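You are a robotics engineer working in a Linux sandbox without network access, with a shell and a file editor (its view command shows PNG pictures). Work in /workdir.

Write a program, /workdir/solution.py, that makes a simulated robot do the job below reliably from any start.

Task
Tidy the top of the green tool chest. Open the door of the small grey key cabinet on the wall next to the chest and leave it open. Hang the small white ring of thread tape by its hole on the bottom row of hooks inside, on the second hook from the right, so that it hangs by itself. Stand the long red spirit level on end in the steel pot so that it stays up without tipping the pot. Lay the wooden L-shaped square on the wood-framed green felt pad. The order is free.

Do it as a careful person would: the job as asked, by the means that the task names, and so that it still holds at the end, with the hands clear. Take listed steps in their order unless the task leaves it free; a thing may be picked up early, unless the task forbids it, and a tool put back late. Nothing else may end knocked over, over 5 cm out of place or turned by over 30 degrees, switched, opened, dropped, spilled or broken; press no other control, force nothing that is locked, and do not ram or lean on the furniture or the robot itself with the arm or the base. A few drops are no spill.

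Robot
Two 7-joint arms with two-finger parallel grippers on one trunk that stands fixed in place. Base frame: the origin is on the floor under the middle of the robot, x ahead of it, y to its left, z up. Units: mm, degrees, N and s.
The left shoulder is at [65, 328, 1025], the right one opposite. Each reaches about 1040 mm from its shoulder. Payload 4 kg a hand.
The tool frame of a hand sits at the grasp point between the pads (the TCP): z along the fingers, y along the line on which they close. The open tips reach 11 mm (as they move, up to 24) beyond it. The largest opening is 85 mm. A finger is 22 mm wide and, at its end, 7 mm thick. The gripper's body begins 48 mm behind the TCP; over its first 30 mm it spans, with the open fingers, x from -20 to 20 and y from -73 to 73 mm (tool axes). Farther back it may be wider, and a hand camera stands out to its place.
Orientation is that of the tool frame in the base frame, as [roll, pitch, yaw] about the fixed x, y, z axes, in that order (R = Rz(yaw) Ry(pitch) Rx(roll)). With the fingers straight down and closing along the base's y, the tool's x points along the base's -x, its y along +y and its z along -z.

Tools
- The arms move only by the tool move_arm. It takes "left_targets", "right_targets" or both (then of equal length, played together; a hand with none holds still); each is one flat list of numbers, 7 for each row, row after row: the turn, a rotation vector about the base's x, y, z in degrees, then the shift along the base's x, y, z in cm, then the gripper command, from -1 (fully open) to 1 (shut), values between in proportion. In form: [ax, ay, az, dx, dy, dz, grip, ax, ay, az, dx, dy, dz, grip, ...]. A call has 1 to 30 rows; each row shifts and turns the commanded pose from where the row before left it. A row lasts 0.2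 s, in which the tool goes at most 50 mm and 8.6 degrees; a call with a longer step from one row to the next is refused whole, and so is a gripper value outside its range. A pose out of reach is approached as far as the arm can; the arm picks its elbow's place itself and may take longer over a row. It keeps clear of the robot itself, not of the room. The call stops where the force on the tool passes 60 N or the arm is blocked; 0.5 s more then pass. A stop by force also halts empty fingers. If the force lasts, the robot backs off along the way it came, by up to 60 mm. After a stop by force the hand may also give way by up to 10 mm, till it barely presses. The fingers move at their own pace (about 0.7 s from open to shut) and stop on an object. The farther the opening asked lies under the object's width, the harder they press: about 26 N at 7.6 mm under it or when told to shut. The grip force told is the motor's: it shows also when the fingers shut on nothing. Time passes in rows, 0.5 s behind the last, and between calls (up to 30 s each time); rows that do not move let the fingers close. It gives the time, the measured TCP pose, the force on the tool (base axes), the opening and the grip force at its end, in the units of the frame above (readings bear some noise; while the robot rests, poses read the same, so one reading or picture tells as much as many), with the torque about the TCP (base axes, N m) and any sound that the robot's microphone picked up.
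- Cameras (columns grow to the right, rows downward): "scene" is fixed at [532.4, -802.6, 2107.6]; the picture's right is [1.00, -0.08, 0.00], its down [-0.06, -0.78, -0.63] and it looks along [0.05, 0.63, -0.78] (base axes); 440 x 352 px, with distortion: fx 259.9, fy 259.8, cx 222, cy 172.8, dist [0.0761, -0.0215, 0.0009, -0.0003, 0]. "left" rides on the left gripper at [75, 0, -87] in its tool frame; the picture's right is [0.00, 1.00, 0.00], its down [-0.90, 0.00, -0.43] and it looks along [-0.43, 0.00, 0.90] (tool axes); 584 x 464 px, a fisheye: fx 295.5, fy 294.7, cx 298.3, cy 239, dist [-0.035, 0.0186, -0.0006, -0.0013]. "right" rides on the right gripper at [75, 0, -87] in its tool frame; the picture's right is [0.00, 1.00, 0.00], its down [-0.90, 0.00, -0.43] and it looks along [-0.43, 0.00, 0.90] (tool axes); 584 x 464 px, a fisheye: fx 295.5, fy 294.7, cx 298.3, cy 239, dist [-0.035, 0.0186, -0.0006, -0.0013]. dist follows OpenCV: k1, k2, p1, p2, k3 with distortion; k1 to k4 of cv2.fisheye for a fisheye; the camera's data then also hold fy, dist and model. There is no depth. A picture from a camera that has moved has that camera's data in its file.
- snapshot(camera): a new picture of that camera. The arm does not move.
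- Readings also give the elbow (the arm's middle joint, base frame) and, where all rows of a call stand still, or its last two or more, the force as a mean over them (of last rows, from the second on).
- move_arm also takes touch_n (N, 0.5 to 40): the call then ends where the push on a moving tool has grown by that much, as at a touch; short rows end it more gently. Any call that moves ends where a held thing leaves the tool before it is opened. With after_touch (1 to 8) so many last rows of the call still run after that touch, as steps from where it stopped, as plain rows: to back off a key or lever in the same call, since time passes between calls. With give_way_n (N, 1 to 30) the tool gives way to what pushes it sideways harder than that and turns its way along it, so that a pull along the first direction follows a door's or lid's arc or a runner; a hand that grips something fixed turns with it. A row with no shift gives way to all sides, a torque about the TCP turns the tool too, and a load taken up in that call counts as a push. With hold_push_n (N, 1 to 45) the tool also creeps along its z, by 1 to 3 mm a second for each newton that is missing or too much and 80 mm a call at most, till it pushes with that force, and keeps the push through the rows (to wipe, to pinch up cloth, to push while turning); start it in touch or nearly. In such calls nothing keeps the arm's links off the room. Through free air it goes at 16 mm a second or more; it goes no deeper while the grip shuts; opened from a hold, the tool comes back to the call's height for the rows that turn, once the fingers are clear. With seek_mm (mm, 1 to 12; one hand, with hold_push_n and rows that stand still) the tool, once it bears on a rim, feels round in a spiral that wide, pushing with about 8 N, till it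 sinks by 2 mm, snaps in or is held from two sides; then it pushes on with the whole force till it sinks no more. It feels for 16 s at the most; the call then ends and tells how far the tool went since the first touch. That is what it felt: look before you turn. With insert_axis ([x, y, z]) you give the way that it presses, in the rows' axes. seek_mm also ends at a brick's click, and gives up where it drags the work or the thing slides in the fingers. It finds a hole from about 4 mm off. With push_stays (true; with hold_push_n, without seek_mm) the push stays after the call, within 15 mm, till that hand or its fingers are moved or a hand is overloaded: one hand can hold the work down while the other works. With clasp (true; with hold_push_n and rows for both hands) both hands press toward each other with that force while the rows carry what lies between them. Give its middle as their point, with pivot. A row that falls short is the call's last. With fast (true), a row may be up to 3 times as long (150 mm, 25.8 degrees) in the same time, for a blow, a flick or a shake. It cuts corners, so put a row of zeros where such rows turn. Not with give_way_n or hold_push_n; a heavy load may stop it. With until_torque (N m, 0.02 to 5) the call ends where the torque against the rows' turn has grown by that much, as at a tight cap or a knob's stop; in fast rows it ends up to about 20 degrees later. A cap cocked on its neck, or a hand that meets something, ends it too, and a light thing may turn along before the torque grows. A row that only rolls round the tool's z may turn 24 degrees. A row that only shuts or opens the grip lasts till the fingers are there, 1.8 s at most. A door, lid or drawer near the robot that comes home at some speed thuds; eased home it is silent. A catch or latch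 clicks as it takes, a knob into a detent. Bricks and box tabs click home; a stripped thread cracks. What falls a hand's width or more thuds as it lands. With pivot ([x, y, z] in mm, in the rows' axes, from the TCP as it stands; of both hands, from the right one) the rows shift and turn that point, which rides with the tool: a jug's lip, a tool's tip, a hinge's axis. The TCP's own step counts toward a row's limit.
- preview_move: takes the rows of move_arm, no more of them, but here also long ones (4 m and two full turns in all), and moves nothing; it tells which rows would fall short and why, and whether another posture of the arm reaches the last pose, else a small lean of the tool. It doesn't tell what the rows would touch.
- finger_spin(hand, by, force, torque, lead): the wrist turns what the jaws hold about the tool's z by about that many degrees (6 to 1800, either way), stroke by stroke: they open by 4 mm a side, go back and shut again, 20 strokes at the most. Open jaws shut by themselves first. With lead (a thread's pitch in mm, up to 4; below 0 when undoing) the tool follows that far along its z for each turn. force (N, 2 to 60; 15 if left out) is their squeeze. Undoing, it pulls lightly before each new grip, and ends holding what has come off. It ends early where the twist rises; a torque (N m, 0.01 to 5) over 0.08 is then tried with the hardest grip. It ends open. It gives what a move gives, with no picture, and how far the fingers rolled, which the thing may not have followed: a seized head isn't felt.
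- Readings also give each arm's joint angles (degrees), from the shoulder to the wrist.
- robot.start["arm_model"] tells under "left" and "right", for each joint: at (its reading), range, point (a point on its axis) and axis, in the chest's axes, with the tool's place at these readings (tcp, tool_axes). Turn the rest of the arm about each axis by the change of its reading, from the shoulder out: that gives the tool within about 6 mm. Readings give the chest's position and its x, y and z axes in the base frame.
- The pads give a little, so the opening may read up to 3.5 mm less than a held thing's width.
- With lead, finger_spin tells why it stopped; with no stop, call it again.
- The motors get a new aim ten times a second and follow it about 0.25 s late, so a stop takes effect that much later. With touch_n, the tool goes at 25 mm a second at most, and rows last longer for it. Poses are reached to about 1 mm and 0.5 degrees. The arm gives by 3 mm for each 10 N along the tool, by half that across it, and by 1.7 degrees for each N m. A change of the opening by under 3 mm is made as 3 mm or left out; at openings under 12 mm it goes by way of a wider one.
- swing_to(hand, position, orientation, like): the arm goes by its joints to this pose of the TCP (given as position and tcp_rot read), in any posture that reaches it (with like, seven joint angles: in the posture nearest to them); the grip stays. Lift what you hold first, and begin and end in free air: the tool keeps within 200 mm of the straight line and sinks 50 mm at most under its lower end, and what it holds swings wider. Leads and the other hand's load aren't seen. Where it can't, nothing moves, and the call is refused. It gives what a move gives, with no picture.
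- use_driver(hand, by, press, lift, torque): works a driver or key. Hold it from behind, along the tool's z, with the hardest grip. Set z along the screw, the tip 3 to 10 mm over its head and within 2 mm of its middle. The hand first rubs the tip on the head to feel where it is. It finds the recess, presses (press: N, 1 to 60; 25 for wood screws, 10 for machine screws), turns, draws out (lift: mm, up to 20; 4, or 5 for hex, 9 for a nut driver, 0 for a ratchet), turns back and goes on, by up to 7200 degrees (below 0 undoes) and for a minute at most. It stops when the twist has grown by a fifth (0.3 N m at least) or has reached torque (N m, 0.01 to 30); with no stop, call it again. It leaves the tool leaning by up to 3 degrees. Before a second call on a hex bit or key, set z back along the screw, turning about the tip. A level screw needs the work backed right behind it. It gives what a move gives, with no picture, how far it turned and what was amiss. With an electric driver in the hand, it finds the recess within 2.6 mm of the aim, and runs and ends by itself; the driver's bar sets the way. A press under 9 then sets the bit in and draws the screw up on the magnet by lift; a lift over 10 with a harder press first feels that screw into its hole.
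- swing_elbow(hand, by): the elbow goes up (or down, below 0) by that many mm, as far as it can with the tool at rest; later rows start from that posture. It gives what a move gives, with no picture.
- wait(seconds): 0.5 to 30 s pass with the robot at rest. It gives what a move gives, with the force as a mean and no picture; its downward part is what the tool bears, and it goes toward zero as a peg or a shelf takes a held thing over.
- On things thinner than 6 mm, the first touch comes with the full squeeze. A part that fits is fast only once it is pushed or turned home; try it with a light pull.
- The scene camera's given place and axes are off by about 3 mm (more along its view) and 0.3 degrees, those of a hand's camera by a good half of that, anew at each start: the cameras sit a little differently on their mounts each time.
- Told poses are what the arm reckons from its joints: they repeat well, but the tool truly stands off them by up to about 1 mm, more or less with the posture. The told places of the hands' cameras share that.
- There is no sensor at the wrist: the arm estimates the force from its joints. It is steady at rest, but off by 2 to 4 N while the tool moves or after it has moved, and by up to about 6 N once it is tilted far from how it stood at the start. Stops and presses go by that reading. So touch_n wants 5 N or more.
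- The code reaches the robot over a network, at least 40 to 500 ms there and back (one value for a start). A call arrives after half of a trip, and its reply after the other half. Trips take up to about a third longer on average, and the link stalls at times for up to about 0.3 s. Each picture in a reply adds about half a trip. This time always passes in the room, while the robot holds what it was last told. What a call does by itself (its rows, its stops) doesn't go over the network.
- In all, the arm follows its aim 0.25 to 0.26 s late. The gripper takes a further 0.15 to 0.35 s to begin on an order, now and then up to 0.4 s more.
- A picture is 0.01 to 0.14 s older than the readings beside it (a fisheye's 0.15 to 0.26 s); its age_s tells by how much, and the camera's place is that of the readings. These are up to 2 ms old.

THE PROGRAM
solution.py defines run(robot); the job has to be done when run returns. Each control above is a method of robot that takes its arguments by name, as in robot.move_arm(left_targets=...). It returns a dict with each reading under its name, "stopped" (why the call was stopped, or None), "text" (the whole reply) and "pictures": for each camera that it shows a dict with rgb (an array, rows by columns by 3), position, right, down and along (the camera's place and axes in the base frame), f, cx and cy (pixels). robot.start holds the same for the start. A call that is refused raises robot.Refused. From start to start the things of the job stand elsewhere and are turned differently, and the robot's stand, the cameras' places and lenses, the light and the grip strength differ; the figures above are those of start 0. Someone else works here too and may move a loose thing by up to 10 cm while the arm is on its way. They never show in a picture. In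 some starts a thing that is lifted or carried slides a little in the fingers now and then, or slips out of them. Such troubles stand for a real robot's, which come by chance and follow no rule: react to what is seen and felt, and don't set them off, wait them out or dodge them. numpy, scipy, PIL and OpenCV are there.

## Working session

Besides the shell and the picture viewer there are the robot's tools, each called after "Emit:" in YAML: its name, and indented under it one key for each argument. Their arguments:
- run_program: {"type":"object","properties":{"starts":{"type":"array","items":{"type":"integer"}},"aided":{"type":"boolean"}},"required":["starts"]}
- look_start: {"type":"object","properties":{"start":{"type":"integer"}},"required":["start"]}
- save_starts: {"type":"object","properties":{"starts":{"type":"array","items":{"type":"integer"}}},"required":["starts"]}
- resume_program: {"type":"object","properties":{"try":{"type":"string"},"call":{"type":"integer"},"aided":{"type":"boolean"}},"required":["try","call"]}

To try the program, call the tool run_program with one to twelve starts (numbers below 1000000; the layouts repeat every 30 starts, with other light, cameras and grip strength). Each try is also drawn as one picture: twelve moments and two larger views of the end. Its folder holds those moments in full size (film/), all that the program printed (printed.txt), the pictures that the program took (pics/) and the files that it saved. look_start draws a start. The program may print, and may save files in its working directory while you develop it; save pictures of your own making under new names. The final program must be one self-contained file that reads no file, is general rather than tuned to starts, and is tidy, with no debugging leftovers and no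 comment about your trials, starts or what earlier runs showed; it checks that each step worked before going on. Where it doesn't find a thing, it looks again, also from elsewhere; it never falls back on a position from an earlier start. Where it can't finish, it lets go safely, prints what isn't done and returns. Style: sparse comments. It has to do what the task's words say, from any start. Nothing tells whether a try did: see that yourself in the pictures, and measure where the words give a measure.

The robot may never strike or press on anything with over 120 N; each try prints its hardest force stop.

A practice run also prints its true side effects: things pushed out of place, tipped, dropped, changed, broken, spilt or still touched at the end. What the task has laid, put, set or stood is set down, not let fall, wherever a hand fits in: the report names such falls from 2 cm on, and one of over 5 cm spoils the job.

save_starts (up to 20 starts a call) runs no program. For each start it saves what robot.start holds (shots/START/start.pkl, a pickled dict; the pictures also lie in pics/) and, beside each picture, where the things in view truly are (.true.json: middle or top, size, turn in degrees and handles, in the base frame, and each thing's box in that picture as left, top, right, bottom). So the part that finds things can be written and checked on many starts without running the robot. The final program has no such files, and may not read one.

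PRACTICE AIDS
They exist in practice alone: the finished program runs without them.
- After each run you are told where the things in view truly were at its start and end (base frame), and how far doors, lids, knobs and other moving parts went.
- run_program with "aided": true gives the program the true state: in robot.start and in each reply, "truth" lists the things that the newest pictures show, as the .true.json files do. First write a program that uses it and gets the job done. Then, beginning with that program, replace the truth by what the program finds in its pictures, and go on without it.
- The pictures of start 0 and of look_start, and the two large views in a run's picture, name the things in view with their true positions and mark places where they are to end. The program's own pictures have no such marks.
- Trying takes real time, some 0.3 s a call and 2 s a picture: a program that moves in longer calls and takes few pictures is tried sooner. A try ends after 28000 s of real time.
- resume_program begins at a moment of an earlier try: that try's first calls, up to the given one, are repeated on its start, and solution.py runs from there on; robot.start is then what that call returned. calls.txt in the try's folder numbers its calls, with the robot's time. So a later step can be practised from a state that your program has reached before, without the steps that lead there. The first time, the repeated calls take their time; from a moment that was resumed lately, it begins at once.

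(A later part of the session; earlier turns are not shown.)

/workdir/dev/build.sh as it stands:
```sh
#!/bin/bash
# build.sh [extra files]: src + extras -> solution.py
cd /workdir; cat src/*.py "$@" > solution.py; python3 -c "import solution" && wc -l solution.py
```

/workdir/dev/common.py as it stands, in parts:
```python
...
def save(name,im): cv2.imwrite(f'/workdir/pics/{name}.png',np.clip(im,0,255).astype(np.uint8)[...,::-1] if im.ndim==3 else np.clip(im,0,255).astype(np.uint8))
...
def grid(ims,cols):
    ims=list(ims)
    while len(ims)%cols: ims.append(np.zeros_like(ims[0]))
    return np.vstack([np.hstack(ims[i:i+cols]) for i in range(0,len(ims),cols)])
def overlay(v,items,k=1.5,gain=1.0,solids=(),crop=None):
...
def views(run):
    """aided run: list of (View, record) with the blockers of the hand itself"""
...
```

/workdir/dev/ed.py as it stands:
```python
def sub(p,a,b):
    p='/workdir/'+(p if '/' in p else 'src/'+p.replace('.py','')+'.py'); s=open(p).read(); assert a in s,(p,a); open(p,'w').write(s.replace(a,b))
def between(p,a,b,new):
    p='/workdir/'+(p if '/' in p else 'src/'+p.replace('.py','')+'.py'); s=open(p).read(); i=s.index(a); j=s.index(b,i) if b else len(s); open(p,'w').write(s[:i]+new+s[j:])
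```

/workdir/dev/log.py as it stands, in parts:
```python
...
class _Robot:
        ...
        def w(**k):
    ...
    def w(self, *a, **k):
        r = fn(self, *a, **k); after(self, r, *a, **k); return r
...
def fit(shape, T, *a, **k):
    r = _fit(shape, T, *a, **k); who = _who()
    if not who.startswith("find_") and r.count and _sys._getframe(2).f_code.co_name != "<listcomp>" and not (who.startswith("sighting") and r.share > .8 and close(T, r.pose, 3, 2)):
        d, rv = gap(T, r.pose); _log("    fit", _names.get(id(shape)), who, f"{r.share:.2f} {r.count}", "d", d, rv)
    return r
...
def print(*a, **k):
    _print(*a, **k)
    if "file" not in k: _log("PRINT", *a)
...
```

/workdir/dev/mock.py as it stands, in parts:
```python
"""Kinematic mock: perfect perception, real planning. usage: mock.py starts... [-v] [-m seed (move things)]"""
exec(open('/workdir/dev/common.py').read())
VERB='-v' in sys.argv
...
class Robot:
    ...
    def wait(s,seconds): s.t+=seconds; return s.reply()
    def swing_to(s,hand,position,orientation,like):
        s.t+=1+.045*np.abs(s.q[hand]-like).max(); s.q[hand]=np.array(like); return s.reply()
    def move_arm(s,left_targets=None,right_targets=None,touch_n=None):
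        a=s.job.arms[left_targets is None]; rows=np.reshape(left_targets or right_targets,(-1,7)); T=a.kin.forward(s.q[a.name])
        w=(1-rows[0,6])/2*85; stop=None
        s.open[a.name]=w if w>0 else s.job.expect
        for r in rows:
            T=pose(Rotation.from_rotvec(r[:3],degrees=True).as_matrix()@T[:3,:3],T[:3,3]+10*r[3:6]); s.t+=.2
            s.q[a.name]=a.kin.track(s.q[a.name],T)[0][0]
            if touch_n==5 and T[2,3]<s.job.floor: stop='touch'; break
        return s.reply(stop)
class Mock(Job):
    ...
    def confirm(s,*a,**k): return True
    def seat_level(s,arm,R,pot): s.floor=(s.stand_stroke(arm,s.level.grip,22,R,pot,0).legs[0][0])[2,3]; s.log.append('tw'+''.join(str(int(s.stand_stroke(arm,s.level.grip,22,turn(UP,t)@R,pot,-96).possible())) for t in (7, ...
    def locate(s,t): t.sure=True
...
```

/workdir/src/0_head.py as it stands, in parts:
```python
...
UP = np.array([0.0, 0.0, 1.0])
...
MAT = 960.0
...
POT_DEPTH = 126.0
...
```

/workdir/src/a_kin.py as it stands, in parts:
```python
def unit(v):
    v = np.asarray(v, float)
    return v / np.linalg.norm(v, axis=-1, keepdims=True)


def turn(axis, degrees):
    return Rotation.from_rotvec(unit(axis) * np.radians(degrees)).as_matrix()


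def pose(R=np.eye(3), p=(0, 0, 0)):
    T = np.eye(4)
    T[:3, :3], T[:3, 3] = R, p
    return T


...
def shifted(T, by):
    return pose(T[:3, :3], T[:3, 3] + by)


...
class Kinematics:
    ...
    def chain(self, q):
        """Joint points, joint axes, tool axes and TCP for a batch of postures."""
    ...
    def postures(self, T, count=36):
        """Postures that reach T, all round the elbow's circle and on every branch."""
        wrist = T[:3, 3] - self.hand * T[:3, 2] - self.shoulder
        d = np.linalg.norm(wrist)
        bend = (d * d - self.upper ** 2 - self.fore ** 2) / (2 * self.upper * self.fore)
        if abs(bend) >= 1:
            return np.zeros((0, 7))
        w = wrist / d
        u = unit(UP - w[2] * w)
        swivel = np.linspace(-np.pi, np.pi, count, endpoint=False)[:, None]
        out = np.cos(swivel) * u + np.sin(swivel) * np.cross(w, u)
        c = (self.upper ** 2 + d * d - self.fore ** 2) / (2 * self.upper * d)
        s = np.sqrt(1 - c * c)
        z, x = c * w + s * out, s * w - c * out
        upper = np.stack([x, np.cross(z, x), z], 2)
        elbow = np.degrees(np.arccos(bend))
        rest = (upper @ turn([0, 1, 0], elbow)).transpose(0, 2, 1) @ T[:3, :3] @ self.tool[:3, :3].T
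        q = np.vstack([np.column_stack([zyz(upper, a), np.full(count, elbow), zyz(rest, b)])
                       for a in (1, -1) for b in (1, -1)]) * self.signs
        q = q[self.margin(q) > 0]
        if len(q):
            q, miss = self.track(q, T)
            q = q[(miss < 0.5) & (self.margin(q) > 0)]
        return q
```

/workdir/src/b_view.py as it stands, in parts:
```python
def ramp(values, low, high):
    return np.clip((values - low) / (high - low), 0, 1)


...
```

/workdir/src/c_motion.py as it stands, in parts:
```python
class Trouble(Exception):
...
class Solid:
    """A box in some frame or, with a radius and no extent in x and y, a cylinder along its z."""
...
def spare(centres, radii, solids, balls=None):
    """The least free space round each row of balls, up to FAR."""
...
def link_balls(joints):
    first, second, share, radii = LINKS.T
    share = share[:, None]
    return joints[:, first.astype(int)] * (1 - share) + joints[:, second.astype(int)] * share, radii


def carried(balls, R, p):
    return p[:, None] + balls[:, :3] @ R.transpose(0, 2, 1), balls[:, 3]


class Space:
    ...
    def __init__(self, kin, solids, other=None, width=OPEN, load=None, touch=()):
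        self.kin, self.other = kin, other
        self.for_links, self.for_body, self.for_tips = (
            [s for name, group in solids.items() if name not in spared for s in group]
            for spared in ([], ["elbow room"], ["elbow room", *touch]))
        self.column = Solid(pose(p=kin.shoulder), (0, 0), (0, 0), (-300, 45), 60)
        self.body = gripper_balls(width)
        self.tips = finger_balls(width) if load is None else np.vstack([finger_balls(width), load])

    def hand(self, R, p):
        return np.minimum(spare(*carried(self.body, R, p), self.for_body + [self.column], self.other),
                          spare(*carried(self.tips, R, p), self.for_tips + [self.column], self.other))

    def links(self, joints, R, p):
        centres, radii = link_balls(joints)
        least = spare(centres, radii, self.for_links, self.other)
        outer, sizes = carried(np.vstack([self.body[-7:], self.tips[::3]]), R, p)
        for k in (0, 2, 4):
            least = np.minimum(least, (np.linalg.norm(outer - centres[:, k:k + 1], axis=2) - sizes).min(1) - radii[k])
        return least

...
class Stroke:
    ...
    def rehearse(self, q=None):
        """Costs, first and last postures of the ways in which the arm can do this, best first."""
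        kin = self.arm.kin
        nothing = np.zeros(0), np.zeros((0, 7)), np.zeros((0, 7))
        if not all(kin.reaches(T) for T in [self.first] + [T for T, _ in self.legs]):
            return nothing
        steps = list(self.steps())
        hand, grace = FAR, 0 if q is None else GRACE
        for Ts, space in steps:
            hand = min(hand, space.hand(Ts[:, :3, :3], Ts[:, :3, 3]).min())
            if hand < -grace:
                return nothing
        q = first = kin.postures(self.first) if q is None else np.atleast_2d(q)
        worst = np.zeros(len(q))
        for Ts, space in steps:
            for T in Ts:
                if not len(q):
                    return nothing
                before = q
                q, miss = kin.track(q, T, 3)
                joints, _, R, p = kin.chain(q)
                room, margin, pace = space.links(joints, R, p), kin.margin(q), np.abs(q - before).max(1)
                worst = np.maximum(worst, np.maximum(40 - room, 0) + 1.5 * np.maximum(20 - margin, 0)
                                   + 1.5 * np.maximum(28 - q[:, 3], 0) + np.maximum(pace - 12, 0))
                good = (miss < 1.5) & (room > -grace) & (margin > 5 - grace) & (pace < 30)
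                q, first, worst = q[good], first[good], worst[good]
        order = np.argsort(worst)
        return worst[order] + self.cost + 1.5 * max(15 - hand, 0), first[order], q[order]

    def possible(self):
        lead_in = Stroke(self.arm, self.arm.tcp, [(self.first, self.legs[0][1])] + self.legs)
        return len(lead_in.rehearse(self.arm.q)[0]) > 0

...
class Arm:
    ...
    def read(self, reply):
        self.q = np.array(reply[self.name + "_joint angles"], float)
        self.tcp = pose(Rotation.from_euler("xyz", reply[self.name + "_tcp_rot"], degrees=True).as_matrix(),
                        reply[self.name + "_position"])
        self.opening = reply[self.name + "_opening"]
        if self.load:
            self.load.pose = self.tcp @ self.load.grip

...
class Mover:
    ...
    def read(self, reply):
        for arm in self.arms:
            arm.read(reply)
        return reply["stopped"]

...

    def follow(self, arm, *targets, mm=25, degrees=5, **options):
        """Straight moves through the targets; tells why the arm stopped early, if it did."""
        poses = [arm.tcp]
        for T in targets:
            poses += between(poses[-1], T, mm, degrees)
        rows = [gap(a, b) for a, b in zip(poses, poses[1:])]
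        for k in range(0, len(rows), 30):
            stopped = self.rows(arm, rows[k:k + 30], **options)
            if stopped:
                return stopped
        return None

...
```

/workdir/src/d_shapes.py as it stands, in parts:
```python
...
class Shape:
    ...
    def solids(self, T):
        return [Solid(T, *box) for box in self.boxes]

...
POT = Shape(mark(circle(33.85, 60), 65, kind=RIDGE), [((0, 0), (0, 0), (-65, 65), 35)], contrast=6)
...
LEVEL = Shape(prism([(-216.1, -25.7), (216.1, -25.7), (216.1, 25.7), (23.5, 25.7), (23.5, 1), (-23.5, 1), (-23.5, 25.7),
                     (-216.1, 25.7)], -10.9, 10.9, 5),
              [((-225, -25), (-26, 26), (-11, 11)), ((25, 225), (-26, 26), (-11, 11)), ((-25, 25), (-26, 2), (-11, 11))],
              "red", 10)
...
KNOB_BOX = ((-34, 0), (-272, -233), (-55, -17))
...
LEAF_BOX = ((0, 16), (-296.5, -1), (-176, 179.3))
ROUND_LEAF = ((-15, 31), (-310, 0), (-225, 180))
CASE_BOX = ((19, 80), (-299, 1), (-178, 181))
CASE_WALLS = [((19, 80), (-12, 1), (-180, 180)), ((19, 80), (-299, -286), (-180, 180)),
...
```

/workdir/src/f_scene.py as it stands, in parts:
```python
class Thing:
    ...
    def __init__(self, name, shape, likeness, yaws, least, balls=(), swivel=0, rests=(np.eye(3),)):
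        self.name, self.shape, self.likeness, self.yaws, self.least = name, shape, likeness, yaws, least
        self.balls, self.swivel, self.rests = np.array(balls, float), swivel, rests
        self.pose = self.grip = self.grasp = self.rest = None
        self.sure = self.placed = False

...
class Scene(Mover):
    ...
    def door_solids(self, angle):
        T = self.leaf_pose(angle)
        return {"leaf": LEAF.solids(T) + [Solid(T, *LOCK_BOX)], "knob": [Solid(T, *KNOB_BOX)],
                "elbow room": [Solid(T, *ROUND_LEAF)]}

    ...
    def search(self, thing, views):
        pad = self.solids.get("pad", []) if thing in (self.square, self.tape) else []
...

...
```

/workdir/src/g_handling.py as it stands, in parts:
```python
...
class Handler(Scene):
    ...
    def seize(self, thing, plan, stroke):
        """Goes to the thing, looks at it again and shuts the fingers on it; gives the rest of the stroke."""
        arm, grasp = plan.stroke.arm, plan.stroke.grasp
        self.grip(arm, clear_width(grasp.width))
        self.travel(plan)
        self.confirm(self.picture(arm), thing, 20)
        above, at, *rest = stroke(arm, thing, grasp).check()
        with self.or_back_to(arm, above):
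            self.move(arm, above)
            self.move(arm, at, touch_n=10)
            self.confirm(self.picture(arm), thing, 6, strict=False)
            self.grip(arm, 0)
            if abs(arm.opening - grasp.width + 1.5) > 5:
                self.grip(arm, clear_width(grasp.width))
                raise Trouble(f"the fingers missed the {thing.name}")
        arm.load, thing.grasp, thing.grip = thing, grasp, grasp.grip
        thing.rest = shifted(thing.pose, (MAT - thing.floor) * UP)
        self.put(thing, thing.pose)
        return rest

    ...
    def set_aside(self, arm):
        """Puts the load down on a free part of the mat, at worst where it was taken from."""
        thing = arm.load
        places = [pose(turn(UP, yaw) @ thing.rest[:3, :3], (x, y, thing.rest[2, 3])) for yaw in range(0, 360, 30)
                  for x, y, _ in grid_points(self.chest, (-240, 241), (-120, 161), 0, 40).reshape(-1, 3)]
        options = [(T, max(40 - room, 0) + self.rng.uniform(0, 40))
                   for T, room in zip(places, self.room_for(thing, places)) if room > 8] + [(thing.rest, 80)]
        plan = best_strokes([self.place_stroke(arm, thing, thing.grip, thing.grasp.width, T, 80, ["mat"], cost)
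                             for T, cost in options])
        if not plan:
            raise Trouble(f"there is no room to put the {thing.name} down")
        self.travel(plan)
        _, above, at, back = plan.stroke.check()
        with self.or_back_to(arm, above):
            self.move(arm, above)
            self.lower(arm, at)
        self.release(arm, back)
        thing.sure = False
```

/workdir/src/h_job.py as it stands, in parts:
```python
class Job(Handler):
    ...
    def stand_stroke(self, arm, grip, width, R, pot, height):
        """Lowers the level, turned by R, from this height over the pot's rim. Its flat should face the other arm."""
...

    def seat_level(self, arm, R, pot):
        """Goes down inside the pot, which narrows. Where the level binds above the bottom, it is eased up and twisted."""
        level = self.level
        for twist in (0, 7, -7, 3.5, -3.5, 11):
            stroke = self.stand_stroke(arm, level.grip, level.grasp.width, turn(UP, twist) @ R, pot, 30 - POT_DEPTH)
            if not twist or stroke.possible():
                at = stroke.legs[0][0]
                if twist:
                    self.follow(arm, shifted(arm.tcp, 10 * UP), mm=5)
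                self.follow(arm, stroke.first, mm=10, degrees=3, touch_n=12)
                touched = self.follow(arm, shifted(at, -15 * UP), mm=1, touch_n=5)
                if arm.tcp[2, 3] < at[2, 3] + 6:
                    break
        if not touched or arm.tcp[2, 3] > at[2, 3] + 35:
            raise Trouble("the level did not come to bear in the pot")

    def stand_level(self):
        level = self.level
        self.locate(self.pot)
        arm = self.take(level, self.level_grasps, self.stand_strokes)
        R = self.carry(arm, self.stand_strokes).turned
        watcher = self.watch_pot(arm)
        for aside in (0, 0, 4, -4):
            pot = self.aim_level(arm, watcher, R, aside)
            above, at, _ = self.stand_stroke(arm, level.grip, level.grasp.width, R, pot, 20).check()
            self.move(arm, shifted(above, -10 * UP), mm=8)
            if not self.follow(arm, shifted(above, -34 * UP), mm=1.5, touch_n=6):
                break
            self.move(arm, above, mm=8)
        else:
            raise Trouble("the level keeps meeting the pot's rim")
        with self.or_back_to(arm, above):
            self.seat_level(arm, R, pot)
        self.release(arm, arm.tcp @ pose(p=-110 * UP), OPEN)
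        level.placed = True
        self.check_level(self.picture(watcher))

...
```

```bash
cd /workdir; export OMP_NUM_THREADS=1 OPENBLAS_NUM_THREADS=1; cat > dev/t45.py <<'E'
__name__='x'
exec(open('/workdir/dev/mock.py').read())
import re
r=Robot(0); j=Mock(r,0); K={'l':j.arms[0].kin,'r':j.arms[1].kin}
def feat(k,q):
    J,_,R,p=k.chain(q); e,w=J[0,3]-k.shoulder,J[0,5]-k.shoulder; u=unit(w); o=e-(e@u)*u; up=unit(UP-u[2]*u)
    return np.degrees(np.arctan2(o@np.cross(u,up),o@up))*np.sign(k.shoulder[1]),o[2],e[2],e[2]-w[2],J[0,3,2]-p[0,2]
rows=[]
for f in sorted(glob.glob('/workdir/runs/*/log.txt')):
    if len(sys.argv)>1 and f.split('/')[3]<sys.argv[1]: continue
    for line in open(f):
        m=re.search(r' sw ([lr]) \[(.*?)\] (\[.*\])? ?off (\d+) elbow (\d+) o \S+ (.*)',line)
        if m and not m[6].strip():
            q=np.array(m[2].split(),float); rows.append((int(m[5]),int(m[4]),*feat(K[m[1]],q),m[1]=='l'))
            if m[3]: print(m[1],q,np.round(feat(K[m[1]],q)),'->',m[3],np.round(feat(K[m[1]],np.array(m[3][1:-1].split(),float))))
        m=re.search(r'REFUSED swing_to.*\[(.*?)\]',line)
A=np.array(rows,float); np.set_printoptions(precision=0)
print('elb off | swivel, under line, over shoulder, over wrist, over tcp')
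for a in A[np.argsort(-A[:,0])][:24]: print(a[:2],a[2:])
for c,n,edges in ((2,'|swivel|',(0,30,60,80,90,100,110,120,135,150,181)),(3,'under',(-400,-150,-100,-75,-50,-25,0,50,400))):
  v=abs(A[:,c]) if c==2 else A[:,c]
  for lo,hi in zip(edges,edges[1:]):
    m=(v>=lo)&(v<hi); print(n,lo,hi,m.sum(),np.percentile(A[m,0],[50,90,100]) if m.any() else '')
E
python3 dev/t45.py
```

```text
l [-117.  -42.  -58.   84.   16.   48.  -44.] [  78.   31.  309. -131. -101.] -> [-110  -32  -68   84   39   55  -60] [ 58.  75. 354. -87. -54.]
l [-117.  -46.  -62.   83.   25.   53.  -57.] [  80.   26.  288. -128. -127.] -> [-113  -39  -70   83   39   58  -67] [ 67.  61. 323. -93. -89.]
l [-125.  -60.  -57.   82.   12.   52.  -53.] [  99.  -26.  206. -164. -200.] -> [-119  -28 -105   81   70   81  -90] [ 39. 136. 369.  -3. -40.]
l [ -40.   76. -146.   54.   72.   69. -145.] [-140. -107.  105. -253. -216.] -> [ -47   70 -126   53   48   59 -138] [-117.  -62.  149. -208. -172.]
l [ -46.   77. -141.   47.   32.   26.   -7.] [-136.  -92.   99. -226. -419.] -> [ -54   67 -108   47  -34   28   30] [ -99.  -21.  170. -155. -345.]
l [  -8.   71. -120.   54.  -81.   18.   28.] [-111.  -52.  142. -186. -432.] -> [ -12   52  -74   54 -117   44   19] [ -61.   70.  264.  -63. -311.]
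l [ -34.   65. -106.   60. -123.   -7.   24.] [ -94.  -10.  183. -140. -239.] -> [ -24   38  -38   60 -105   34  -49] [-28. 138. 334.   6. -92.]
l [ -18.   52.  -74.   62. -109.    3.  -24.] [-59.  84. 264. -35. -81.] -> [ -15   46  -59   62 -100   11  -44] [-45. 116. 296.  -4. -47.]
l [ -23.   70. -103.   63. -103.  -10.  -27.] [ -93.   -9.  150. -114. -168.] -> [-19  46 -52  64 -96  24 -76] [-40. 133. 296.  26. -30.]
l [-139.  -88.  -58.   52.   47.   -6. -120.] [ 118.  -74.    9. -132. -241.] -> [-138  -84  -69   52   -5   -4  -57] [ 107.  -45.   38. -102. -208.]
l [-138. -106.  -79.  102.   16.   45. -135.] [ 108.  -85. -122.  -68. -226.] -> [-137  -99  -88  103   31   48 -148] [  97.  -33.  -72.  -15. -175.]
l [ -97.  -71.  -60.  104.   60.  -63. -126.] [  99.  -38.  132. -114.  -31.] -> [ -92  -60  -72  104   63  -48 -116] [ 81.  37. 205. -38.  45.]
r [  83.   37.  105.   91. -131.   67.   84.] [ 58.  93. 332. -41. -83.] -> [  86   26   91   91 -124   55   96] [ 39. 138. 375.   5. -29.]
l [ 72.  54.  79.  31.  34.  83. -65.] [  69.   28.  242. -128. -170.] -> [ 58  46   6  30  96 100 -74] [   1.   79.  292.  -76. -116.]
l [  50.   87.  113.   56.   39.   43. -115.] [ 110.  -55.   16. -105. -335.] -> [  52   77   91   56   67   53 -126] [  85.   14.   88.  -38. -268.]
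elb off | swivel, under line, over shoulder, over wrist, over tcp
[434.  97.] [ 147. -179.   -3. -277. -178.    1.]
[327.  62.] [  89.    6.  138.  -45. -213.    1.]
[271.  71.] [ 109.  -58.  173. -195. -235.    1.]
[237.  59.] [  99.  -26.  206. -164. -200.    1.]
[201.  37.] [ 111.  -74.   97. -174.  -51.    1.]
[198.  73.] [ -94.  -10.  183. -140. -239.    1.]
[171.  51.] [ -93.   -9.  150. -114. -168.    1.]
[156.  27.] [  91.   -1.  284. -128. -109.    0.]
[144.  46.] [-111.  -52.  142. -186. -432.    1.]
[118.  21.] [  90.    1.  295. -150.  -47.    0.]
[101.  15.] [ 60.  88. 332. -43. -85.   0.]
[101.  72.] [  69.   28.  242. -128. -170.    1.]
[91. 66.] [-136.  -92.   99. -226. -419.    1.]
[88. 14.] [ 58.  93. 332. -41. -83.   0.]
[88. 14.] [ 58.  93. 332. -41. -83.   0.]
[88. 14.] [  99.  -38.  132. -114.  -31.    1.]
[86. 13.] [  99.  -38.  132. -114.  -31.    1.]
[80. 23.] [  78.   31.  309. -131. -101.    1.]
[71. 52.] [  48.   53.  266. -103. -146.    1.]
[70. 28.] [ 110.  -55.   16. -105. -335.    1.]
[66. 24.] [-140. -107.  105. -253. -216.    1.]
[64. 10.] [ 58.  82. 342. -33. -74.   0.]
[60. 12.] [  96.  -10.  310. -217. -144.    0.]
[54. 14.] [  80.   26.  288. -128. -127.    1.]
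|swivel| 0 30 457 [ 3.  8. 18.]
|swivel| 30 60 199 [  5.  16. 101.]
|swivel| 60 80 90 [  9.  13. 101.]
|swivel| 80 90 13 [ 10. 105. 327.]
|swivel| 90 100 19 [ 18. 176. 237.]
|swivel| 100 110 11 [ 18.  53. 271.]
|swivel| 110 120 15 [ 14. 114. 201.]
|swivel| 120 135 16 [12. 15. 41.]
|swivel| 135 150 9 [  6. 160. 434.]
|swivel| 150 181 5 [ 1.  8. 10.]
under -400 -150 1 [434. 434. 434.]
under -150 -100 6 [ 2. 39. 66.]
under -100 -75 13 [12. 51. 91.]
under -75 -50 22 [  8. 137. 271.]
under -50 -25 18 [ 18.  87. 237.]
under -25 0 15 [ 15. 165. 198.]
under 0 50 135 [  6.  13. 327.]
under 50 400 624 [  4.  12. 101.]
```

```bash
cd /workdir
cat > solution.py <<'E'
import numpy as np
def run(robot):
    def mv(rows, **k):
        r = robot.move_arm(right_targets=[float(v) for row in rows for v in row], **k)
        w = robot.wait(seconds=0.5)
        print(np.round(w["right_position"][2], 1), np.round(w["right_wrist_force"], 1), np.round(w["right_torque"][2], 2), bool(r["stopped"]))
        return w
    for k in range(7):
        w = mv([[0, 0, 0, 0, 0, -0.1, 1]] * 22, touch_n=5)
        if w["right_wrist_force"][2] > 22: break
    print("twist")
    for a in (1, -1, -1, 1):
        mv([[0, 0, a, 0, 0, 0, 1]] * 8)
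        mv([[0, 0, 0, 0, 0, -0.1, 1]] * 3, touch_n=5)
    robot.move_arm(right_targets=[0, 0, 0, 0, 0, 0, -1] * 4)
E
```

```text
(no output)
```

Emit:
resume_program:
  try: "019_start2"
  call: 129

```text
start 2: the program ran to its end; ended at 327 s after 31 calls; force stops 0; side effects: none; picture: runs/020_start2/film.png
truly, at the start (base frame, mm): key cabinet door middle [791.0, 337.0, 1480.0], turned to 0.0 degrees (shut 0.0, open 105.0); thread tape middle [863.0, 0.0, 968.0], turned 45.0 degrees; spirit level middle [718.0, -286.0, 986.0], turned 45.0 degrees; stick pot middle [788.0, -79.0, 1025.0], turned -64.0 degrees; clamping square middle [668.0, -177.0, 969.0], turned 159.0 degrees; felted display panel middle [1001.0, -137.0, 969.0], turned -134.0 degrees; top left locker door middle [196.0, -550.0, 1357.0], turned to 0.0 degrees (shut 0.0, open 105.0)
truly, at the end (base frame, mm): key cabinet door middle [564.0, 342.0, 1480.0], turned to 98.3 degrees (shut 0.0, open 105.0); thread tape middle [859.0, 332.0, 1373.0], turned 139.0 degrees; bottom fourth key hook top [862.0, 335.0, 1378.0], turned -45.0 degrees; spirit level middle [787.0, -77.0, 1207.0], turned 71.0 degrees; stick pot middle [785.0, -80.0, 1025.0], turned -65.0 degrees; clamping square middle [990.0, -147.0, 987.0], turned -154.0 degrees; felted display panel middle [1001.0, -137.0, 969.0], turned -135.0 degrees; top tool cabinet drawer middle [729.0, -163.0, 872.0], slid to 0.0 (shut 0.0, open 375.0); hammer middle [799.0, -417.0, 976.0], turned 45.0 degrees; second tool cabinet drawer middle [729.0, -163.0, 779.0], slid to 0.0 (shut 0.0, open 375.0)
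truly, parts that move: key cabinet door turns from 0 (shut) to 105 (open) degrees: 0 at the start, 0 to 98.3 on the way, 98.3 at the end; top left locker door turns from 0 (shut) to 105 (open) degrees: 0 at the start, 0 to 0 on the way, 0 at the end; top tool cabinet drawer slides from 0 (shut) to 375 (open) mm: 0 at the start, 0 to 0 on the way, 0 at the end; second tool cabinet drawer slides from 0 (shut) to 375 (open) mm: 0 at the start, 0 to 0 on the way, 0 at the end; first aid cabinet door turns from 0 (shut) to 105 (open) degrees: 0 at the start, 0 to 0 on the way, 0 at the end; third tool cabinet drawer slides from 0 (shut) to 375 (open) mm: 0 at the start, 0 to 0 on the way, 0 at the end; fourth tool cabinet drawer slides from 0 (shut) to 375 (open) mm: 0 at the start, 0 to 0 on the way, 0 at the end
1205.1 [ 3.9  1.8 -2.8] 0.26 True
1205.1 [ 3.7  1.9 -2.9] 0.21 True
1205.0 [ 3.9  0.8 -3.1] 0.32 True
1205.0 [ 4.8  0.8 -4.1] 0.39 True
1205.0 [ 4.9  1.  -4. ] 0.38 True
1204.9 [ 4.3  0.8 -4.2] 0.37 True
1204.9 [ 5.   0.5 -4.6] 0.42 True
twist
1205.0 [ 2.  -0.2 -6.2] 0.26 False
1205.2 [ 3.6  1.  -4.9] 0.24 True
1205.1 [ 3.4  1.9 -6. ] 0.12 False
1205.0 [ 3.1  2.2 -4.7] 0.0 True
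1205.0 [ 2.6  2.4 -5.8] -0.07 False
1204.9 [ 2.8  2.5 -4.6] -0.05 True
1204.8 [ 2.6  1.3 -6. ] 0.07 False
1204.8 [ 2.8  1.3 -4.8] 0.11 True
```

```bash
cd /workdir; cat > solution.py <<'E'
import numpy as np
def run(robot):
    def mv(rows, **k):
        r = robot.move_arm(right_targets=[float(v) for row in rows for v in row], **k)
        w = robot.wait(seconds=0.5)
        print(np.round(w["right_position"][2], 1), np.round(w["right_wrist_force"], 1), np.round(w["right_torque"][2], 2), bool(r["stopped"]))
        return w
    for k in range(14):
        w = mv([[0, 0, 0, 0, 0, -0.1, 1]] * 2)
        if w["right_wrist_force"][2] > 22: break
    print("twist")
    for a in (1, -1, -1, 1):
        mv([[0, 0, a, 0, 0, 0, 1]] * 10)
    robot.move_arm(right_targets=[0, 0, 0, 0, 0, 0, -1] * 4)
E
```

```text
(no output)
```

Emit:
resume_program:
  try: "019_start2"
  call: 129

```text
start 2: the program ran to its end; ended at 327 s after 35 calls; force stops 0; side effects: none; picture: runs/021_start2/film.png
truly, at the start (base frame, mm): key cabinet door middle [791.0, 337.0, 1480.0], turned to 0.0 degrees (shut 0.0, open 105.0); thread tape middle [863.0, 0.0, 968.0], turned 45.0 degrees; spirit level middle [718.0, -286.0, 986.0], turned 45.0 degrees; stick pot middle [788.0, -79.0, 1025.0], turned -64.0 degrees; clamping square middle [668.0, -177.0, 969.0], turned 159.0 degrees; felted display panel middle [1001.0, -137.0, 969.0], turned -134.0 degrees; top left locker door middle [196.0, -550.0, 1357.0], turned to 0.0 degrees (shut 0.0, open 105.0)
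truly, at the end (base frame, mm): key cabinet door middle [564.0, 342.0, 1480.0], turned to 98.3 degrees (shut 0.0, open 105.0); thread tape middle [859.0, 332.0, 1373.0], turned 139.0 degrees; bottom fourth key hook top [862.0, 335.0, 1378.0], turned -45.0 degrees; spirit level middle [784.0, -83.0, 1189.0], turned 49.0 degrees; stick pot middle [783.0, -82.0, 1025.0], turned -73.0 degrees; clamping square middle [990.0, -147.0, 987.0], turned -154.0 degrees; felted display panel middle [1001.0, -137.0, 969.0], turned -135.0 degrees; top tool cabinet drawer middle [729.0, -163.0, 872.0], slid to 0.0 (shut 0.0, open 375.0); hammer middle [799.0, -417.0, 976.0], turned 45.0 degrees; second tool cabinet drawer middle [729.0, -163.0, 779.0], slid to 0.0 (shut 0.0, open 375.0)
truly, parts that move: key cabinet door turns from 0 (shut) to 105 (open) degrees: 0 at the start, 0 to 98.3 on the way, 98.3 at the end; top left locker door turns from 0 (shut) to 105 (open) degrees: 0 at the start, 0 to 0 on the way, 0 at the end; top tool cabinet drawer slides from 0 (shut) to 375 (open) mm: 0 at the start, 0 to 0 on the way, 0 at the end; second tool cabinet drawer slides from 0 (shut) to 375 (open) mm: 0 at the start, 0 to 0 on the way, 0 at the end
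1205.1 [3.4 1.7 2.5] 0.25 False
1205.0 [3.4 1.7 4.8] 0.25 False
1204.9 [3.6 1.7 6.6] 0.27 False
1204.8 [2.9 1.2 8.6] 0.3 False
1204.6 [ 3.1  1.5 10.4] 0.34 False
1204.4 [ 3.8  2.  11.2] 0.31 False
1204.1 [ 2.3  1.3 13.1] 0.32 False
1203.8 [ 2.9  1.9 14.6] 0.34 False
1203.6 [ 3.2  2.  16.3] 0.38 False
1203.3 [ 2.4  0.8 17.4] 0.47 False
1202.7 [ 2.6  0.7 18.5] 0.53 False
1202.3 [ 2.5  0.8 20.2] 0.57 False
1202.1 [ 2.2  0.8 22.6] 0.52 False
twist
1186.1 [2.4 2.7 6.9] 0.05 False
1186.3 [2.7 3.8 6.7] 0.18 False
1186.3 [3.2 5.9 7.7] 0.04 False
1186.3 [1.8 1.6 7.8] 0.03 False
```

```bash
cd /workdir
cat > solution.py <<'E'
import numpy as np
def run(robot):
    def mv(rows, **k):
        r = robot.move_arm(right_targets=[float(v) for row in rows for v in row], **k)
        print(r["t"], np.round(r["right_position"], 1), np.round(r["right_wrist_force"], 1), np.round(r["right_torque"][2], 2), r["stopped"])
        return r
    k = dict(hold_push_n=10, insert_axis=[0, 0, -1])
    r = mv([[0, 0, 0, 0, 0, 0, 1]] * 4, **k); print(r["text"][:300])
    for a in (2, -2, -2, 2):
        mv([[0, 0, a, 0, 0, 0, 1]] * 6, **k)
    mv([[0, 0, 0, 0, 0, 0, -1]] * 4)
E
```

```text
(no output)
```

Emit:
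resume_program:
  try: "019_start2"
  call: 129

```text
start 2: the program ran to its end; ended at 292 s after 6 calls; force stops 0; side effects: none; picture: runs/022_start2/film.png
truly, at the start (base frame, mm): key cabinet door middle [791.0, 337.0, 1480.0], turned to 0.0 degrees (shut 0.0, open 105.0); thread tape middle [863.0, 0.0, 968.0], turned 45.0 degrees; spirit level middle [718.0, -286.0, 986.0], turned 45.0 degrees; stick pot middle [788.0, -79.0, 1025.0], turned -64.0 degrees; clamping square middle [668.0, -177.0, 969.0], turned 159.0 degrees; felted display panel middle [1001.0, -137.0, 969.0], turned -134.0 degrees; top left locker door middle [196.0, -550.0, 1357.0], turned to 0.0 degrees (shut 0.0, open 105.0)
truly, at the end (base frame, mm): key cabinet door middle [564.0, 342.0, 1480.0], turned to 98.3 degrees (shut 0.0, open 105.0); thread tape middle [859.0, 332.0, 1373.0], turned 139.0 degrees; bottom fourth key hook top [862.0, 335.0, 1378.0], turned -45.0 degrees; spirit level middle [787.0, -79.0, 1206.0], turned 84.0 degrees; stick pot middle [786.0, -85.0, 1025.0], turned -65.0 degrees; clamping square middle [990.0, -147.0, 987.0], turned -154.0 degrees; felted display panel middle [1001.0, -137.0, 969.0], turned -135.0 degrees; top tool cabinet drawer middle [729.0, -163.0, 872.0], slid to 0.0 (shut 0.0, open 375.0); hammer middle [799.0, -417.0, 976.0], turned 45.0 degrees; second tool cabinet drawer middle [729.0, -163.0, 779.0], slid to 0.0 (shut 0.0, open 375.0)
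truly, parts that move: key cabinet door turns from 0 (shut) to 105 (open) degrees: 0 at the start, 0 to 98.3 on the way, 98.3 at the end; top left locker door turns from 0 (shut) to 105 (open) degrees: 0 at the start, 0 to 0 on the way, 0 at the end; top tool cabinet drawer slides from 0 (shut) to 375 (open) mm: 0 at the start, 0 to 0 on the way, 0 at the end; second tool cabinet drawer slides from 0 (shut) to 375 (open) mm: 0 at the start, 0 to 0 on the way, 0 at the end
281.1 [ 785.7  -80.1 1204.9] [4.  1.5 5.3] 0.34 None
t: 281.1
left_position: [630.6, -20.8, 1187.3]
left_tcp_rot: [-179.8, -74.7, -20.2]
left_wrist_force: [-1.2, 0.6, -0.5]
left_mean force: [-1.16, 0.65, -0.42]
left_torque: [0.15, 0.0, -0.21]
left_opening: 66.0
left_grip_force: 0.0
left_joint angles: [-91.8, -59.9, -71.9, 103.8, 62.6, -48.6, -115.8]
l
282.9 [ 784.4  -78.9 1205. ] [3.3 1.9 6.1] 0.18 None
284.8 [ 785.2  -79.4 1204.4] [2.7 1.9 4.6] 0.14 None
286.6 [ 785.8  -80.5 1204.2] [3.5 1.9 6.5] -0.01 None
288.4 [ 785.6  -81.  1204.1] [2.9 0.2 7.1] 0.2 None
292.0 [ 785.7  -80.9 1204.1] [ 2.7  1.6 -1.7] 0.15 None
```

```bash
cd /workdir; cat > solution.py <<'E'
import numpy as np
def run(robot):
    s = robot.start
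    h = "left" if s["left_opening"] < 30 else "right"
    z0 = s[h + "_position"][2]
    def mv(rows, **k):
        r = robot.move_arm(**{h + "_targets": [float(v) for row in rows for v in row]}, **k)
        print(f"{r[h + '_position'][2] - z0:.1f}/{r[h + '_wrist_force'][2]:.0f}N/{r[h + '_torque'][2]:.1f}", r["stopped"] or "", end="; ")
        return r[h + "_position"][2] < z0 - 12
    for push in (16, 22, 28, 35):
        print("\npush", push, end=": ")
        k = dict(hold_push_n=push, insert_axis=[0, 0, -1])
        if any(mv([[0, 0, a, 0, 0, 0, 1]] * n, **k) for a, n in ((0, 6), (2, 6), (-2, 12), (2, 6))): break
    mv([[0, 0, 0, 0, 0, 0, -1]] * 4)
E
for s in 3 8 19; do grep -m1 "seat_level.* 30 " runs/019_start$s/log.txt | cut -c1-140; done
```

```text
[455.3 c199]   mv r seat_level<stand_level 30 [  0.3  -0.3 -29.6] p [ 789.3 -151.7 1202.6] F [ 3.3  0.1 -2.6] o 22.0 stopped in row 23 (righ
[325.1 c141]   mv r seat_level<stand_level 30 [ -0.   -0.4 -29.6] p [ 712.2 -160.7 1208.8] F [-1.5 -2.8  0. ] o 22.1 stopped in row 19 (righ
[389.3 c154]   mv l seat_level<stand_level 30 [  0.   -0.1 -29.8] p [ 681.5  400.8 1207.6] F [ 0.4 -0.2 -3.9] o 22.1 stopped in row 17 (left
```

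Emit:
resume_program:
  try: "019_start2"
  call: 129

```text
start 2: the program ran to its end; ended at 304 s after 11 calls; force stops 0; side effects: none; picture: runs/023_start2/film.png
truly, at the start (base frame, mm): key cabinet door middle [791.0, 337.0, 1480.0], turned to 0.0 degrees (shut 0.0, open 105.0); thread tape middle [863.0, 0.0, 968.0], turned 45.0 degrees; spirit level middle [718.0, -286.0, 986.0], turned 45.0 degrees; stick pot middle [788.0, -79.0, 1025.0], turned -64.0 degrees; clamping square middle [668.0, -177.0, 969.0], turned 159.0 degrees; felted display panel middle [1001.0, -137.0, 969.0], turned -134.0 degrees; top left locker door middle [196.0, -550.0, 1357.0], turned to 0.0 degrees (shut 0.0, open 105.0)
truly, at the end (base frame, mm): key cabinet door middle [564.0, 342.0, 1480.0], turned to 98.3 degrees (shut 0.0, open 105.0); thread tape middle [859.0, 332.0, 1373.0], turned 139.0 degrees; bottom fourth key hook top [862.0, 335.0, 1378.0], turned -45.0 degrees; spirit level middle [786.0, -92.0, 1189.0], turned -107.0 degrees; stick pot middle [786.0, -89.0, 1025.0], turned -61.0 degrees; clamping square middle [990.0, -147.0, 987.0], turned -154.0 degrees; felted display panel middle [1001.0, -137.0, 969.0], turned -135.0 degrees; top tool cabinet drawer middle [729.0, -163.0, 872.0], slid to 0.0 (shut 0.0, open 375.0); hammer middle [799.0, -417.0, 976.0], turned 45.0 degrees; second tool cabinet drawer middle [729.0, -163.0, 779.0], slid to 0.0 (shut 0.0, open 375.0)
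truly, parts that move: key cabinet door turns from 0 (shut) to 105 (open) degrees: 0 at the start, 0 to 98.3 on the way, 98.3 at the end; top left locker door turns from 0 (shut) to 105 (open) degrees: 0 at the start, 0 to 0 on the way, 0 at the end; top tool cabinet drawer slides from 0 (shut) to 375 (open) mm: 0 at the start, 0 to 0 on the way, 0 at the end; second tool cabinet drawer slides from 0 (shut) to 375 (open) mm: 0 at the start, 0 to 0 on the way, 0 at the end

push 16: -0.4/11N/0.3 ; -0.8/11N/0.1 ; -1.4/12N/0.1 ; -1.5/13N/0.1 ; 
push 22: -1.8/18N/0.2 ; -2.5/19N/-0.0 ; -3.4/16N/0.3 ; -3.9/18N/-0.3 ; 
push 28: -4.6/24N/0.0 ; -19.8/23N/0.2 ; -48.2/0N/0.3 ;
```

```bash
cd /workdir; export OMP_NUM_THREADS=1 OPENBLAS_NUM_THREADS=1; python3 - <<'E'
exec(open('dev/ed.py').read())
between('h_job','    def seat_level(','    def stand_level(','''    def seat_level(self, arm, R, pot):
        """Goes down inside the pot, which narrows. If the level catches above the bottom, it is twisted in."""
        strokes = {way: self.stand_stroke(arm, self.level.grip, self.level.grasp.width, turn(UP, 12 * way) @ R, pot,
                                          30 - POT_DEPTH) for way in (0, 1, -1)}
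        at = strokes[0].legs[0][0]
        self.follow(arm, strokes[0].first, mm=10, touch_n=12)
        self.follow(arm, shifted(at, -6 * UP), mm=1.2, touch_n=5)
        for way in (1, -1, 1):
            if arm.tcp[2, 3] > at[2, 3] + 6 and strokes[way].possible():
                self.press_down(arm, 30, [0] * 5 + [2 * way] * 6 + [-2 * way] * 6)
        self.press_down(arm, 4, [0] * 10)
        if arm.tcp[2, 3] > at[2, 3] + 35:
            raise Trouble("the level does not go down into the pot")

''')
sub('c_motion','''    def follow(self, arm, *targets''','''    def press_down(self, arm, force, twists):
        self.rows(arm, [(np.zeros(3), twist * UP) for twist in twists], hold_push_n=force, insert_axis=[0, 0, -1])

    def follow(self, arm, *targets''')
# ghost elbow instead of the skirt
sub('c_motion','''        self.for_links, self.for_body, self.for_tips = (
            [s for name, group in solids.items() if name not in spared for s in group]
            for spared in ([], ["elbow room"], ["elbow room", *touch]))
''','''        self.solids, self.untouched, self.outside = (
            [s for name, group in solids.items() if name not in spared for s in group] for spared in ([], touch, ["trunk"]))
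''')
sub('c_motion',"self.for_body + [","self.solids + [")
sub('c_motion',"self.for_tips + [","self.untouched + [")
sub('c_motion',"        least = spare(centres, radii, self.for_links, self.other)\n",'''        raised = link_balls(raised_elbow(joints)[0])[0]
        least = np.minimum(spare(centres, radii, self.solids, self.other), spare(raised[:, 3:6], radii[3:6], self.outside))
''')
sub('c_motion','''def carried(balls''','''def raised_elbow(joints):
    """The robot tends to raise an elbow that is sent low. Gives the joints then, and the elbow's angle from the top."""
    shoulder, elbow, wrist = joints[:, 1], joints[:, 3], joints[:, 5]
    line = unit(wrist - shoulder)
    out = elbow - shoulder - line * ((elbow - shoulder) * line).sum(1, keepdims=True)
    radius, top = np.linalg.norm(out, axis=1, keepdims=True), unit(UP - line * line[:, 2:])
    angle = np.degrees(np.arccos(np.clip((unit(out) * top).sum(1), -1, 1)))
    joints = joints.copy()
    joints[:, 3] += radius * unit(unit(out) + 1.1 * ramp(angle, 35, 90)[:, None] * top) - out
    return joints, angle


def carried(balls''')
sub('c_motion','''        worst = np.zeros(len(q))
        for Ts, space in steps:''','''        worst = np.zeros(len(q))
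        for Ts, space in steps:''')
sub('c_motion','''        order = np.argsort(worst)
        return worst[order]''','''        if len(q):
            worst += 0.4 * np.maximum(raised_elbow(kin.chain(first)[0])[1] - 55, 0)
        order = np.argsort(worst)
        return worst[order]''')
sub('f_scene',''', "knob": [Solid(T, *KNOB_BOX)],
                "elbow room": [Solid(T, *ROUND_LEAF)]}''',''', "knob": [Solid(T, *KNOB_BOX)]}''')
sub('d_shapes',"ROUND_LEAF = ((-15, 31), (-310, 0), (-225, 180))\n","")
# set aside where it was taken
sub('g_handling',"        thing.rest = shifted(thing.pose, (MAT - thing.floor) * UP)\n","        thing.rest, thing.taken_at = shifted(thing.pose, (MAT - thing.floor) * UP), at @ grasp.grip\n")
sub('g_handling',"if room > 8] + [(thing.rest, 80)]","if room > 8] + [(thing.taken_at, 80)]")
sub('g_handling','''T, 80, ["mat"], cost)''','''T, 80, ["mat", "pad"], cost)''')
sub('f_scene',"self.pose = self.grip = self.grasp = self.rest = None","self.pose = self.grip = self.grasp = self.rest = self.taken_at = None")
sub('dev/mock.py',"touch_n=None):","touch_n=None,**kw):")
sub('dev/mock.py',"for t in (7,-7,11)","for t in (12,-12)")
E
dev/build.sh dev/log.py; (python3 dev/mock.py 19 7 4 0 1 8 22 > /tmp/m2.txt 2>&1 &) ; n=$(grep -n "PRINT hang_tape" runs/019_start3/log.txt | cut -d: -f1); sed -n "$((n-12)),${n}p" runs/019_start3/log.txt | sed 's/  */ /g' | cut -c1-140; echo; n=$(grep -n "PRINT lay_sq" runs/019_start3/log.txt | cut -d: -f1); sed -n "$((n-45)),${n}p" runs/019_start3/log.txt | grep -E "PLAN|grip sq|TRUE|PRINT" | sed 's/  */ /g' | cut -c1-140; echo;  n=$(grep -n "PRINT stand" runs/019_start3/log.txt | cut -d: -f1); sed -n "$((n-9)),$((n+5))p" runs/019_start3/log.txt | sed 's/  */ /g' | cut -c1-140
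```

```text
1866 solution.py
[136.0 c44] fit POT sighting<update 1.00 60 d [-5.7 -2. 0. ] [0. 0. 0.]
[136.0 c44] fit PAD sighting<update 0.99 146 d [-10.6 -1.9 0. ] [0. 0. 0.1]
[136.0 c44] fit SQUARE sighting<update 0.95 53 d [-10. -3.7 0. ] [0. 0. 0.2]
[136.0 c44] fit TAPE sighting<update 1.00 60 d [-5.4 -1.4 0. ] [0. 0. 0.]
[137.3 c45] mv r seize<slide_pot 1 [-5.7 -1.8 0.2] p [ 748.2 -195.3 1156.5] F [3.9 0.1 0. ] o 85.1 
[140.9 c46] mv r seize<slide_pot 4 [ 17.3 9.2 -72.8] p [ 766.2 -186.4 1083.3] F [ 1.4 -1. -1.4] o 85.1 
[142.0 c48] PIC 48 right picture<seize
[142.0 c48] TRUE pot [ 799. -242. 1025.] -129.0 0
[142.0 c48] fit POT sighting<update 0.23 11 d [-8.7 -3.2 0. ] [0. 0. 0.]
[142.0 c48] search pot [ 796.4 -242.8 1025. ] [-0. -0. 44.7]
[142.0 c48] fit SQUARE sighting<update 0.89 24 d [-2.3 -2. 0. ] [ 0. 0. -0.3]
[144.7 c49] mv r or_back_to<__exit__ 7 [-17.4 -9.2 72.5] p [ 747.9 -196.1 1157.1] F [ 3.1 -0.5 -2.2] o 85.1 
[144.7 c49] PRINT hang_tape: the pot has moved

[233.6 c97] TRUE pot [ 779. -196. 1025.] -130.0 0
[241.7 c98] PLAN seize<take right 37 [ 614.1 -257.9 1051.2] [-180. -55. -56.5] tilt 55 lean 0
[259.3 c110] TRUE held square in tool [ -2.4 -44. 24.9] [ 665. -250. 1034.] -56.0 0
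[259.3 c110] grip square [ -1.5 -45. 25.4] [-180. -55. -0.]
[259.3 c110] PLAN set_aside<carry right 98 [ 616.5 -257.8 1055.5] [-180. -55. -56.3] 
[270.5 c116] PRINT lay_square: the square has to be taken another way

[412.8 c182] fit LEVEL fits<measure_grip 0.86 71 d [ 0.1 -0.5 -1.8] [-0.2 -0.1 -0. ]
[412.8 c182] fit LEVEL fits<measure_grip 0.10 8 d [-0. -0.1 -0.4] [-0.5 0.2 -0. ]
[412.8 c182] fit LEVEL fits<measure_grip 0.85 58 d [3. 7.7 0.1] [-0.2 -0.2 -0. ]
[412.8 c182] fit LEVEL fits<measure_grip 0.85 57 d [-0.5 -2.1 0.1] [-0.3 -0.1 -0. ]
[412.8 c182] fit LEVEL fits<measure_grip 0.83 70 d [-0.9 -3.2 7.1] [-0.2 -0.2 0. ]
[412.8 c182] fit LEVEL fits<measure_grip 0.77 68 d [2.7 6.7 0.1] [-0.2 -0.2 -0. ]
[412.8 c182] grip level [-2.5 0. 5.5] [-90. -14.1 180. ]
[412.8 c182] fit POT sighting<update 0.60 36 d [5.6 0.4 0. ] [0. 0. 0.]
[412.8 c182] fit PAD sighting<update 0.94 46 d [ 7.7 -0.5 0. ] [0. 0. 0.4]
[412.8 c182] PRINT stand_level: the pot does not show where it was
[412.8 c182] PLAN chest_views<locate left 58 [ 562.8 -181.8 1282.1] [154.6 -37. 0. ] 
[416.7 c183] sw l [ 65 28 38 67 -52 26 15] off 1 elbow 2 o 85.1 
[419.8 c184] sw l [ 67 34 54 39 -34 72 -25] off 1 elbow 2 o 85.1 
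[420.9 c186] PIC 186 left picture<chest_views
[420.9 c186] TRUE held level in tool [1.8 1.1 2. ] [ 792. -149. 1350.] 162.0 90
```

```bash
cd /workdir; export OMP_NUM_THREADS=1 OPENBLAS_NUM_THREADS=1; cat > dev/t46.py <<'E'
exec(open('/workdir/dev/common.py').read())
ims=[]
for run in sys.argv[1:]:
    n=0
    for v,r in views(run):
        for nm,a in r['arms'].items():
            if a['load']=='level' and nm!=r['cam'] and 'pot' in r['true'] and n<2 and r['true']['level']['tilt']>88 and np.linalg.norm(np.subtract(r['true']['pot']['centre'],r['true']['level']['centre'])[:2])<30:
                n+=1; P=pose(p=r['true']['pot']['centre']); S=LEVEL.solids(a['tcp']@a['grip'])
                f0=fit(POT,P,[v],(10,10,0,0,0,0),S); f=fit(POT,f0.pose,[v],(10,10,12,0,0,0),S)
                print(run,r['call'],f'{f0.share:.2f} {f.share:.2f} {f.count}',f.pose[:3,3]-P[:3,3])
                ims.append(overlay(v,[(POT,f.pose)],k=3,gain=1.4,solids=S,crop=(P[:3,3]+80*UP,330,330)))
save('m',grid(ims,4))
E
python3 dev/t46.py 019_start3 019_start2 019_start8 019_start19; cut -c1-220 /tmp/m2.txt
```

```text
019_start3 182 0.60 0.80 45 [0.6 1.3 5.9]
019_start3 186 1.00 1.00 43 [ 1.1 -1.2  3.4]
019_start2 119 0.75 0.82 46 [-1.4  0.2  3.3]
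019_start2 122 0.90 0.93 38 [-0.6 -0.2  2.2]
019_start8 134 0.93 0.93 56 [-0.6 -0.4  2. ]
019_start8 137 0.95 0.97 39 [-0.5 -0.5  1.8]
019_start19 147 0.90 0.90 54 [-1.   1.1  0.4]
019_start19 150 1.00 1.00 37 [-0.8  1.2  0.1]
```

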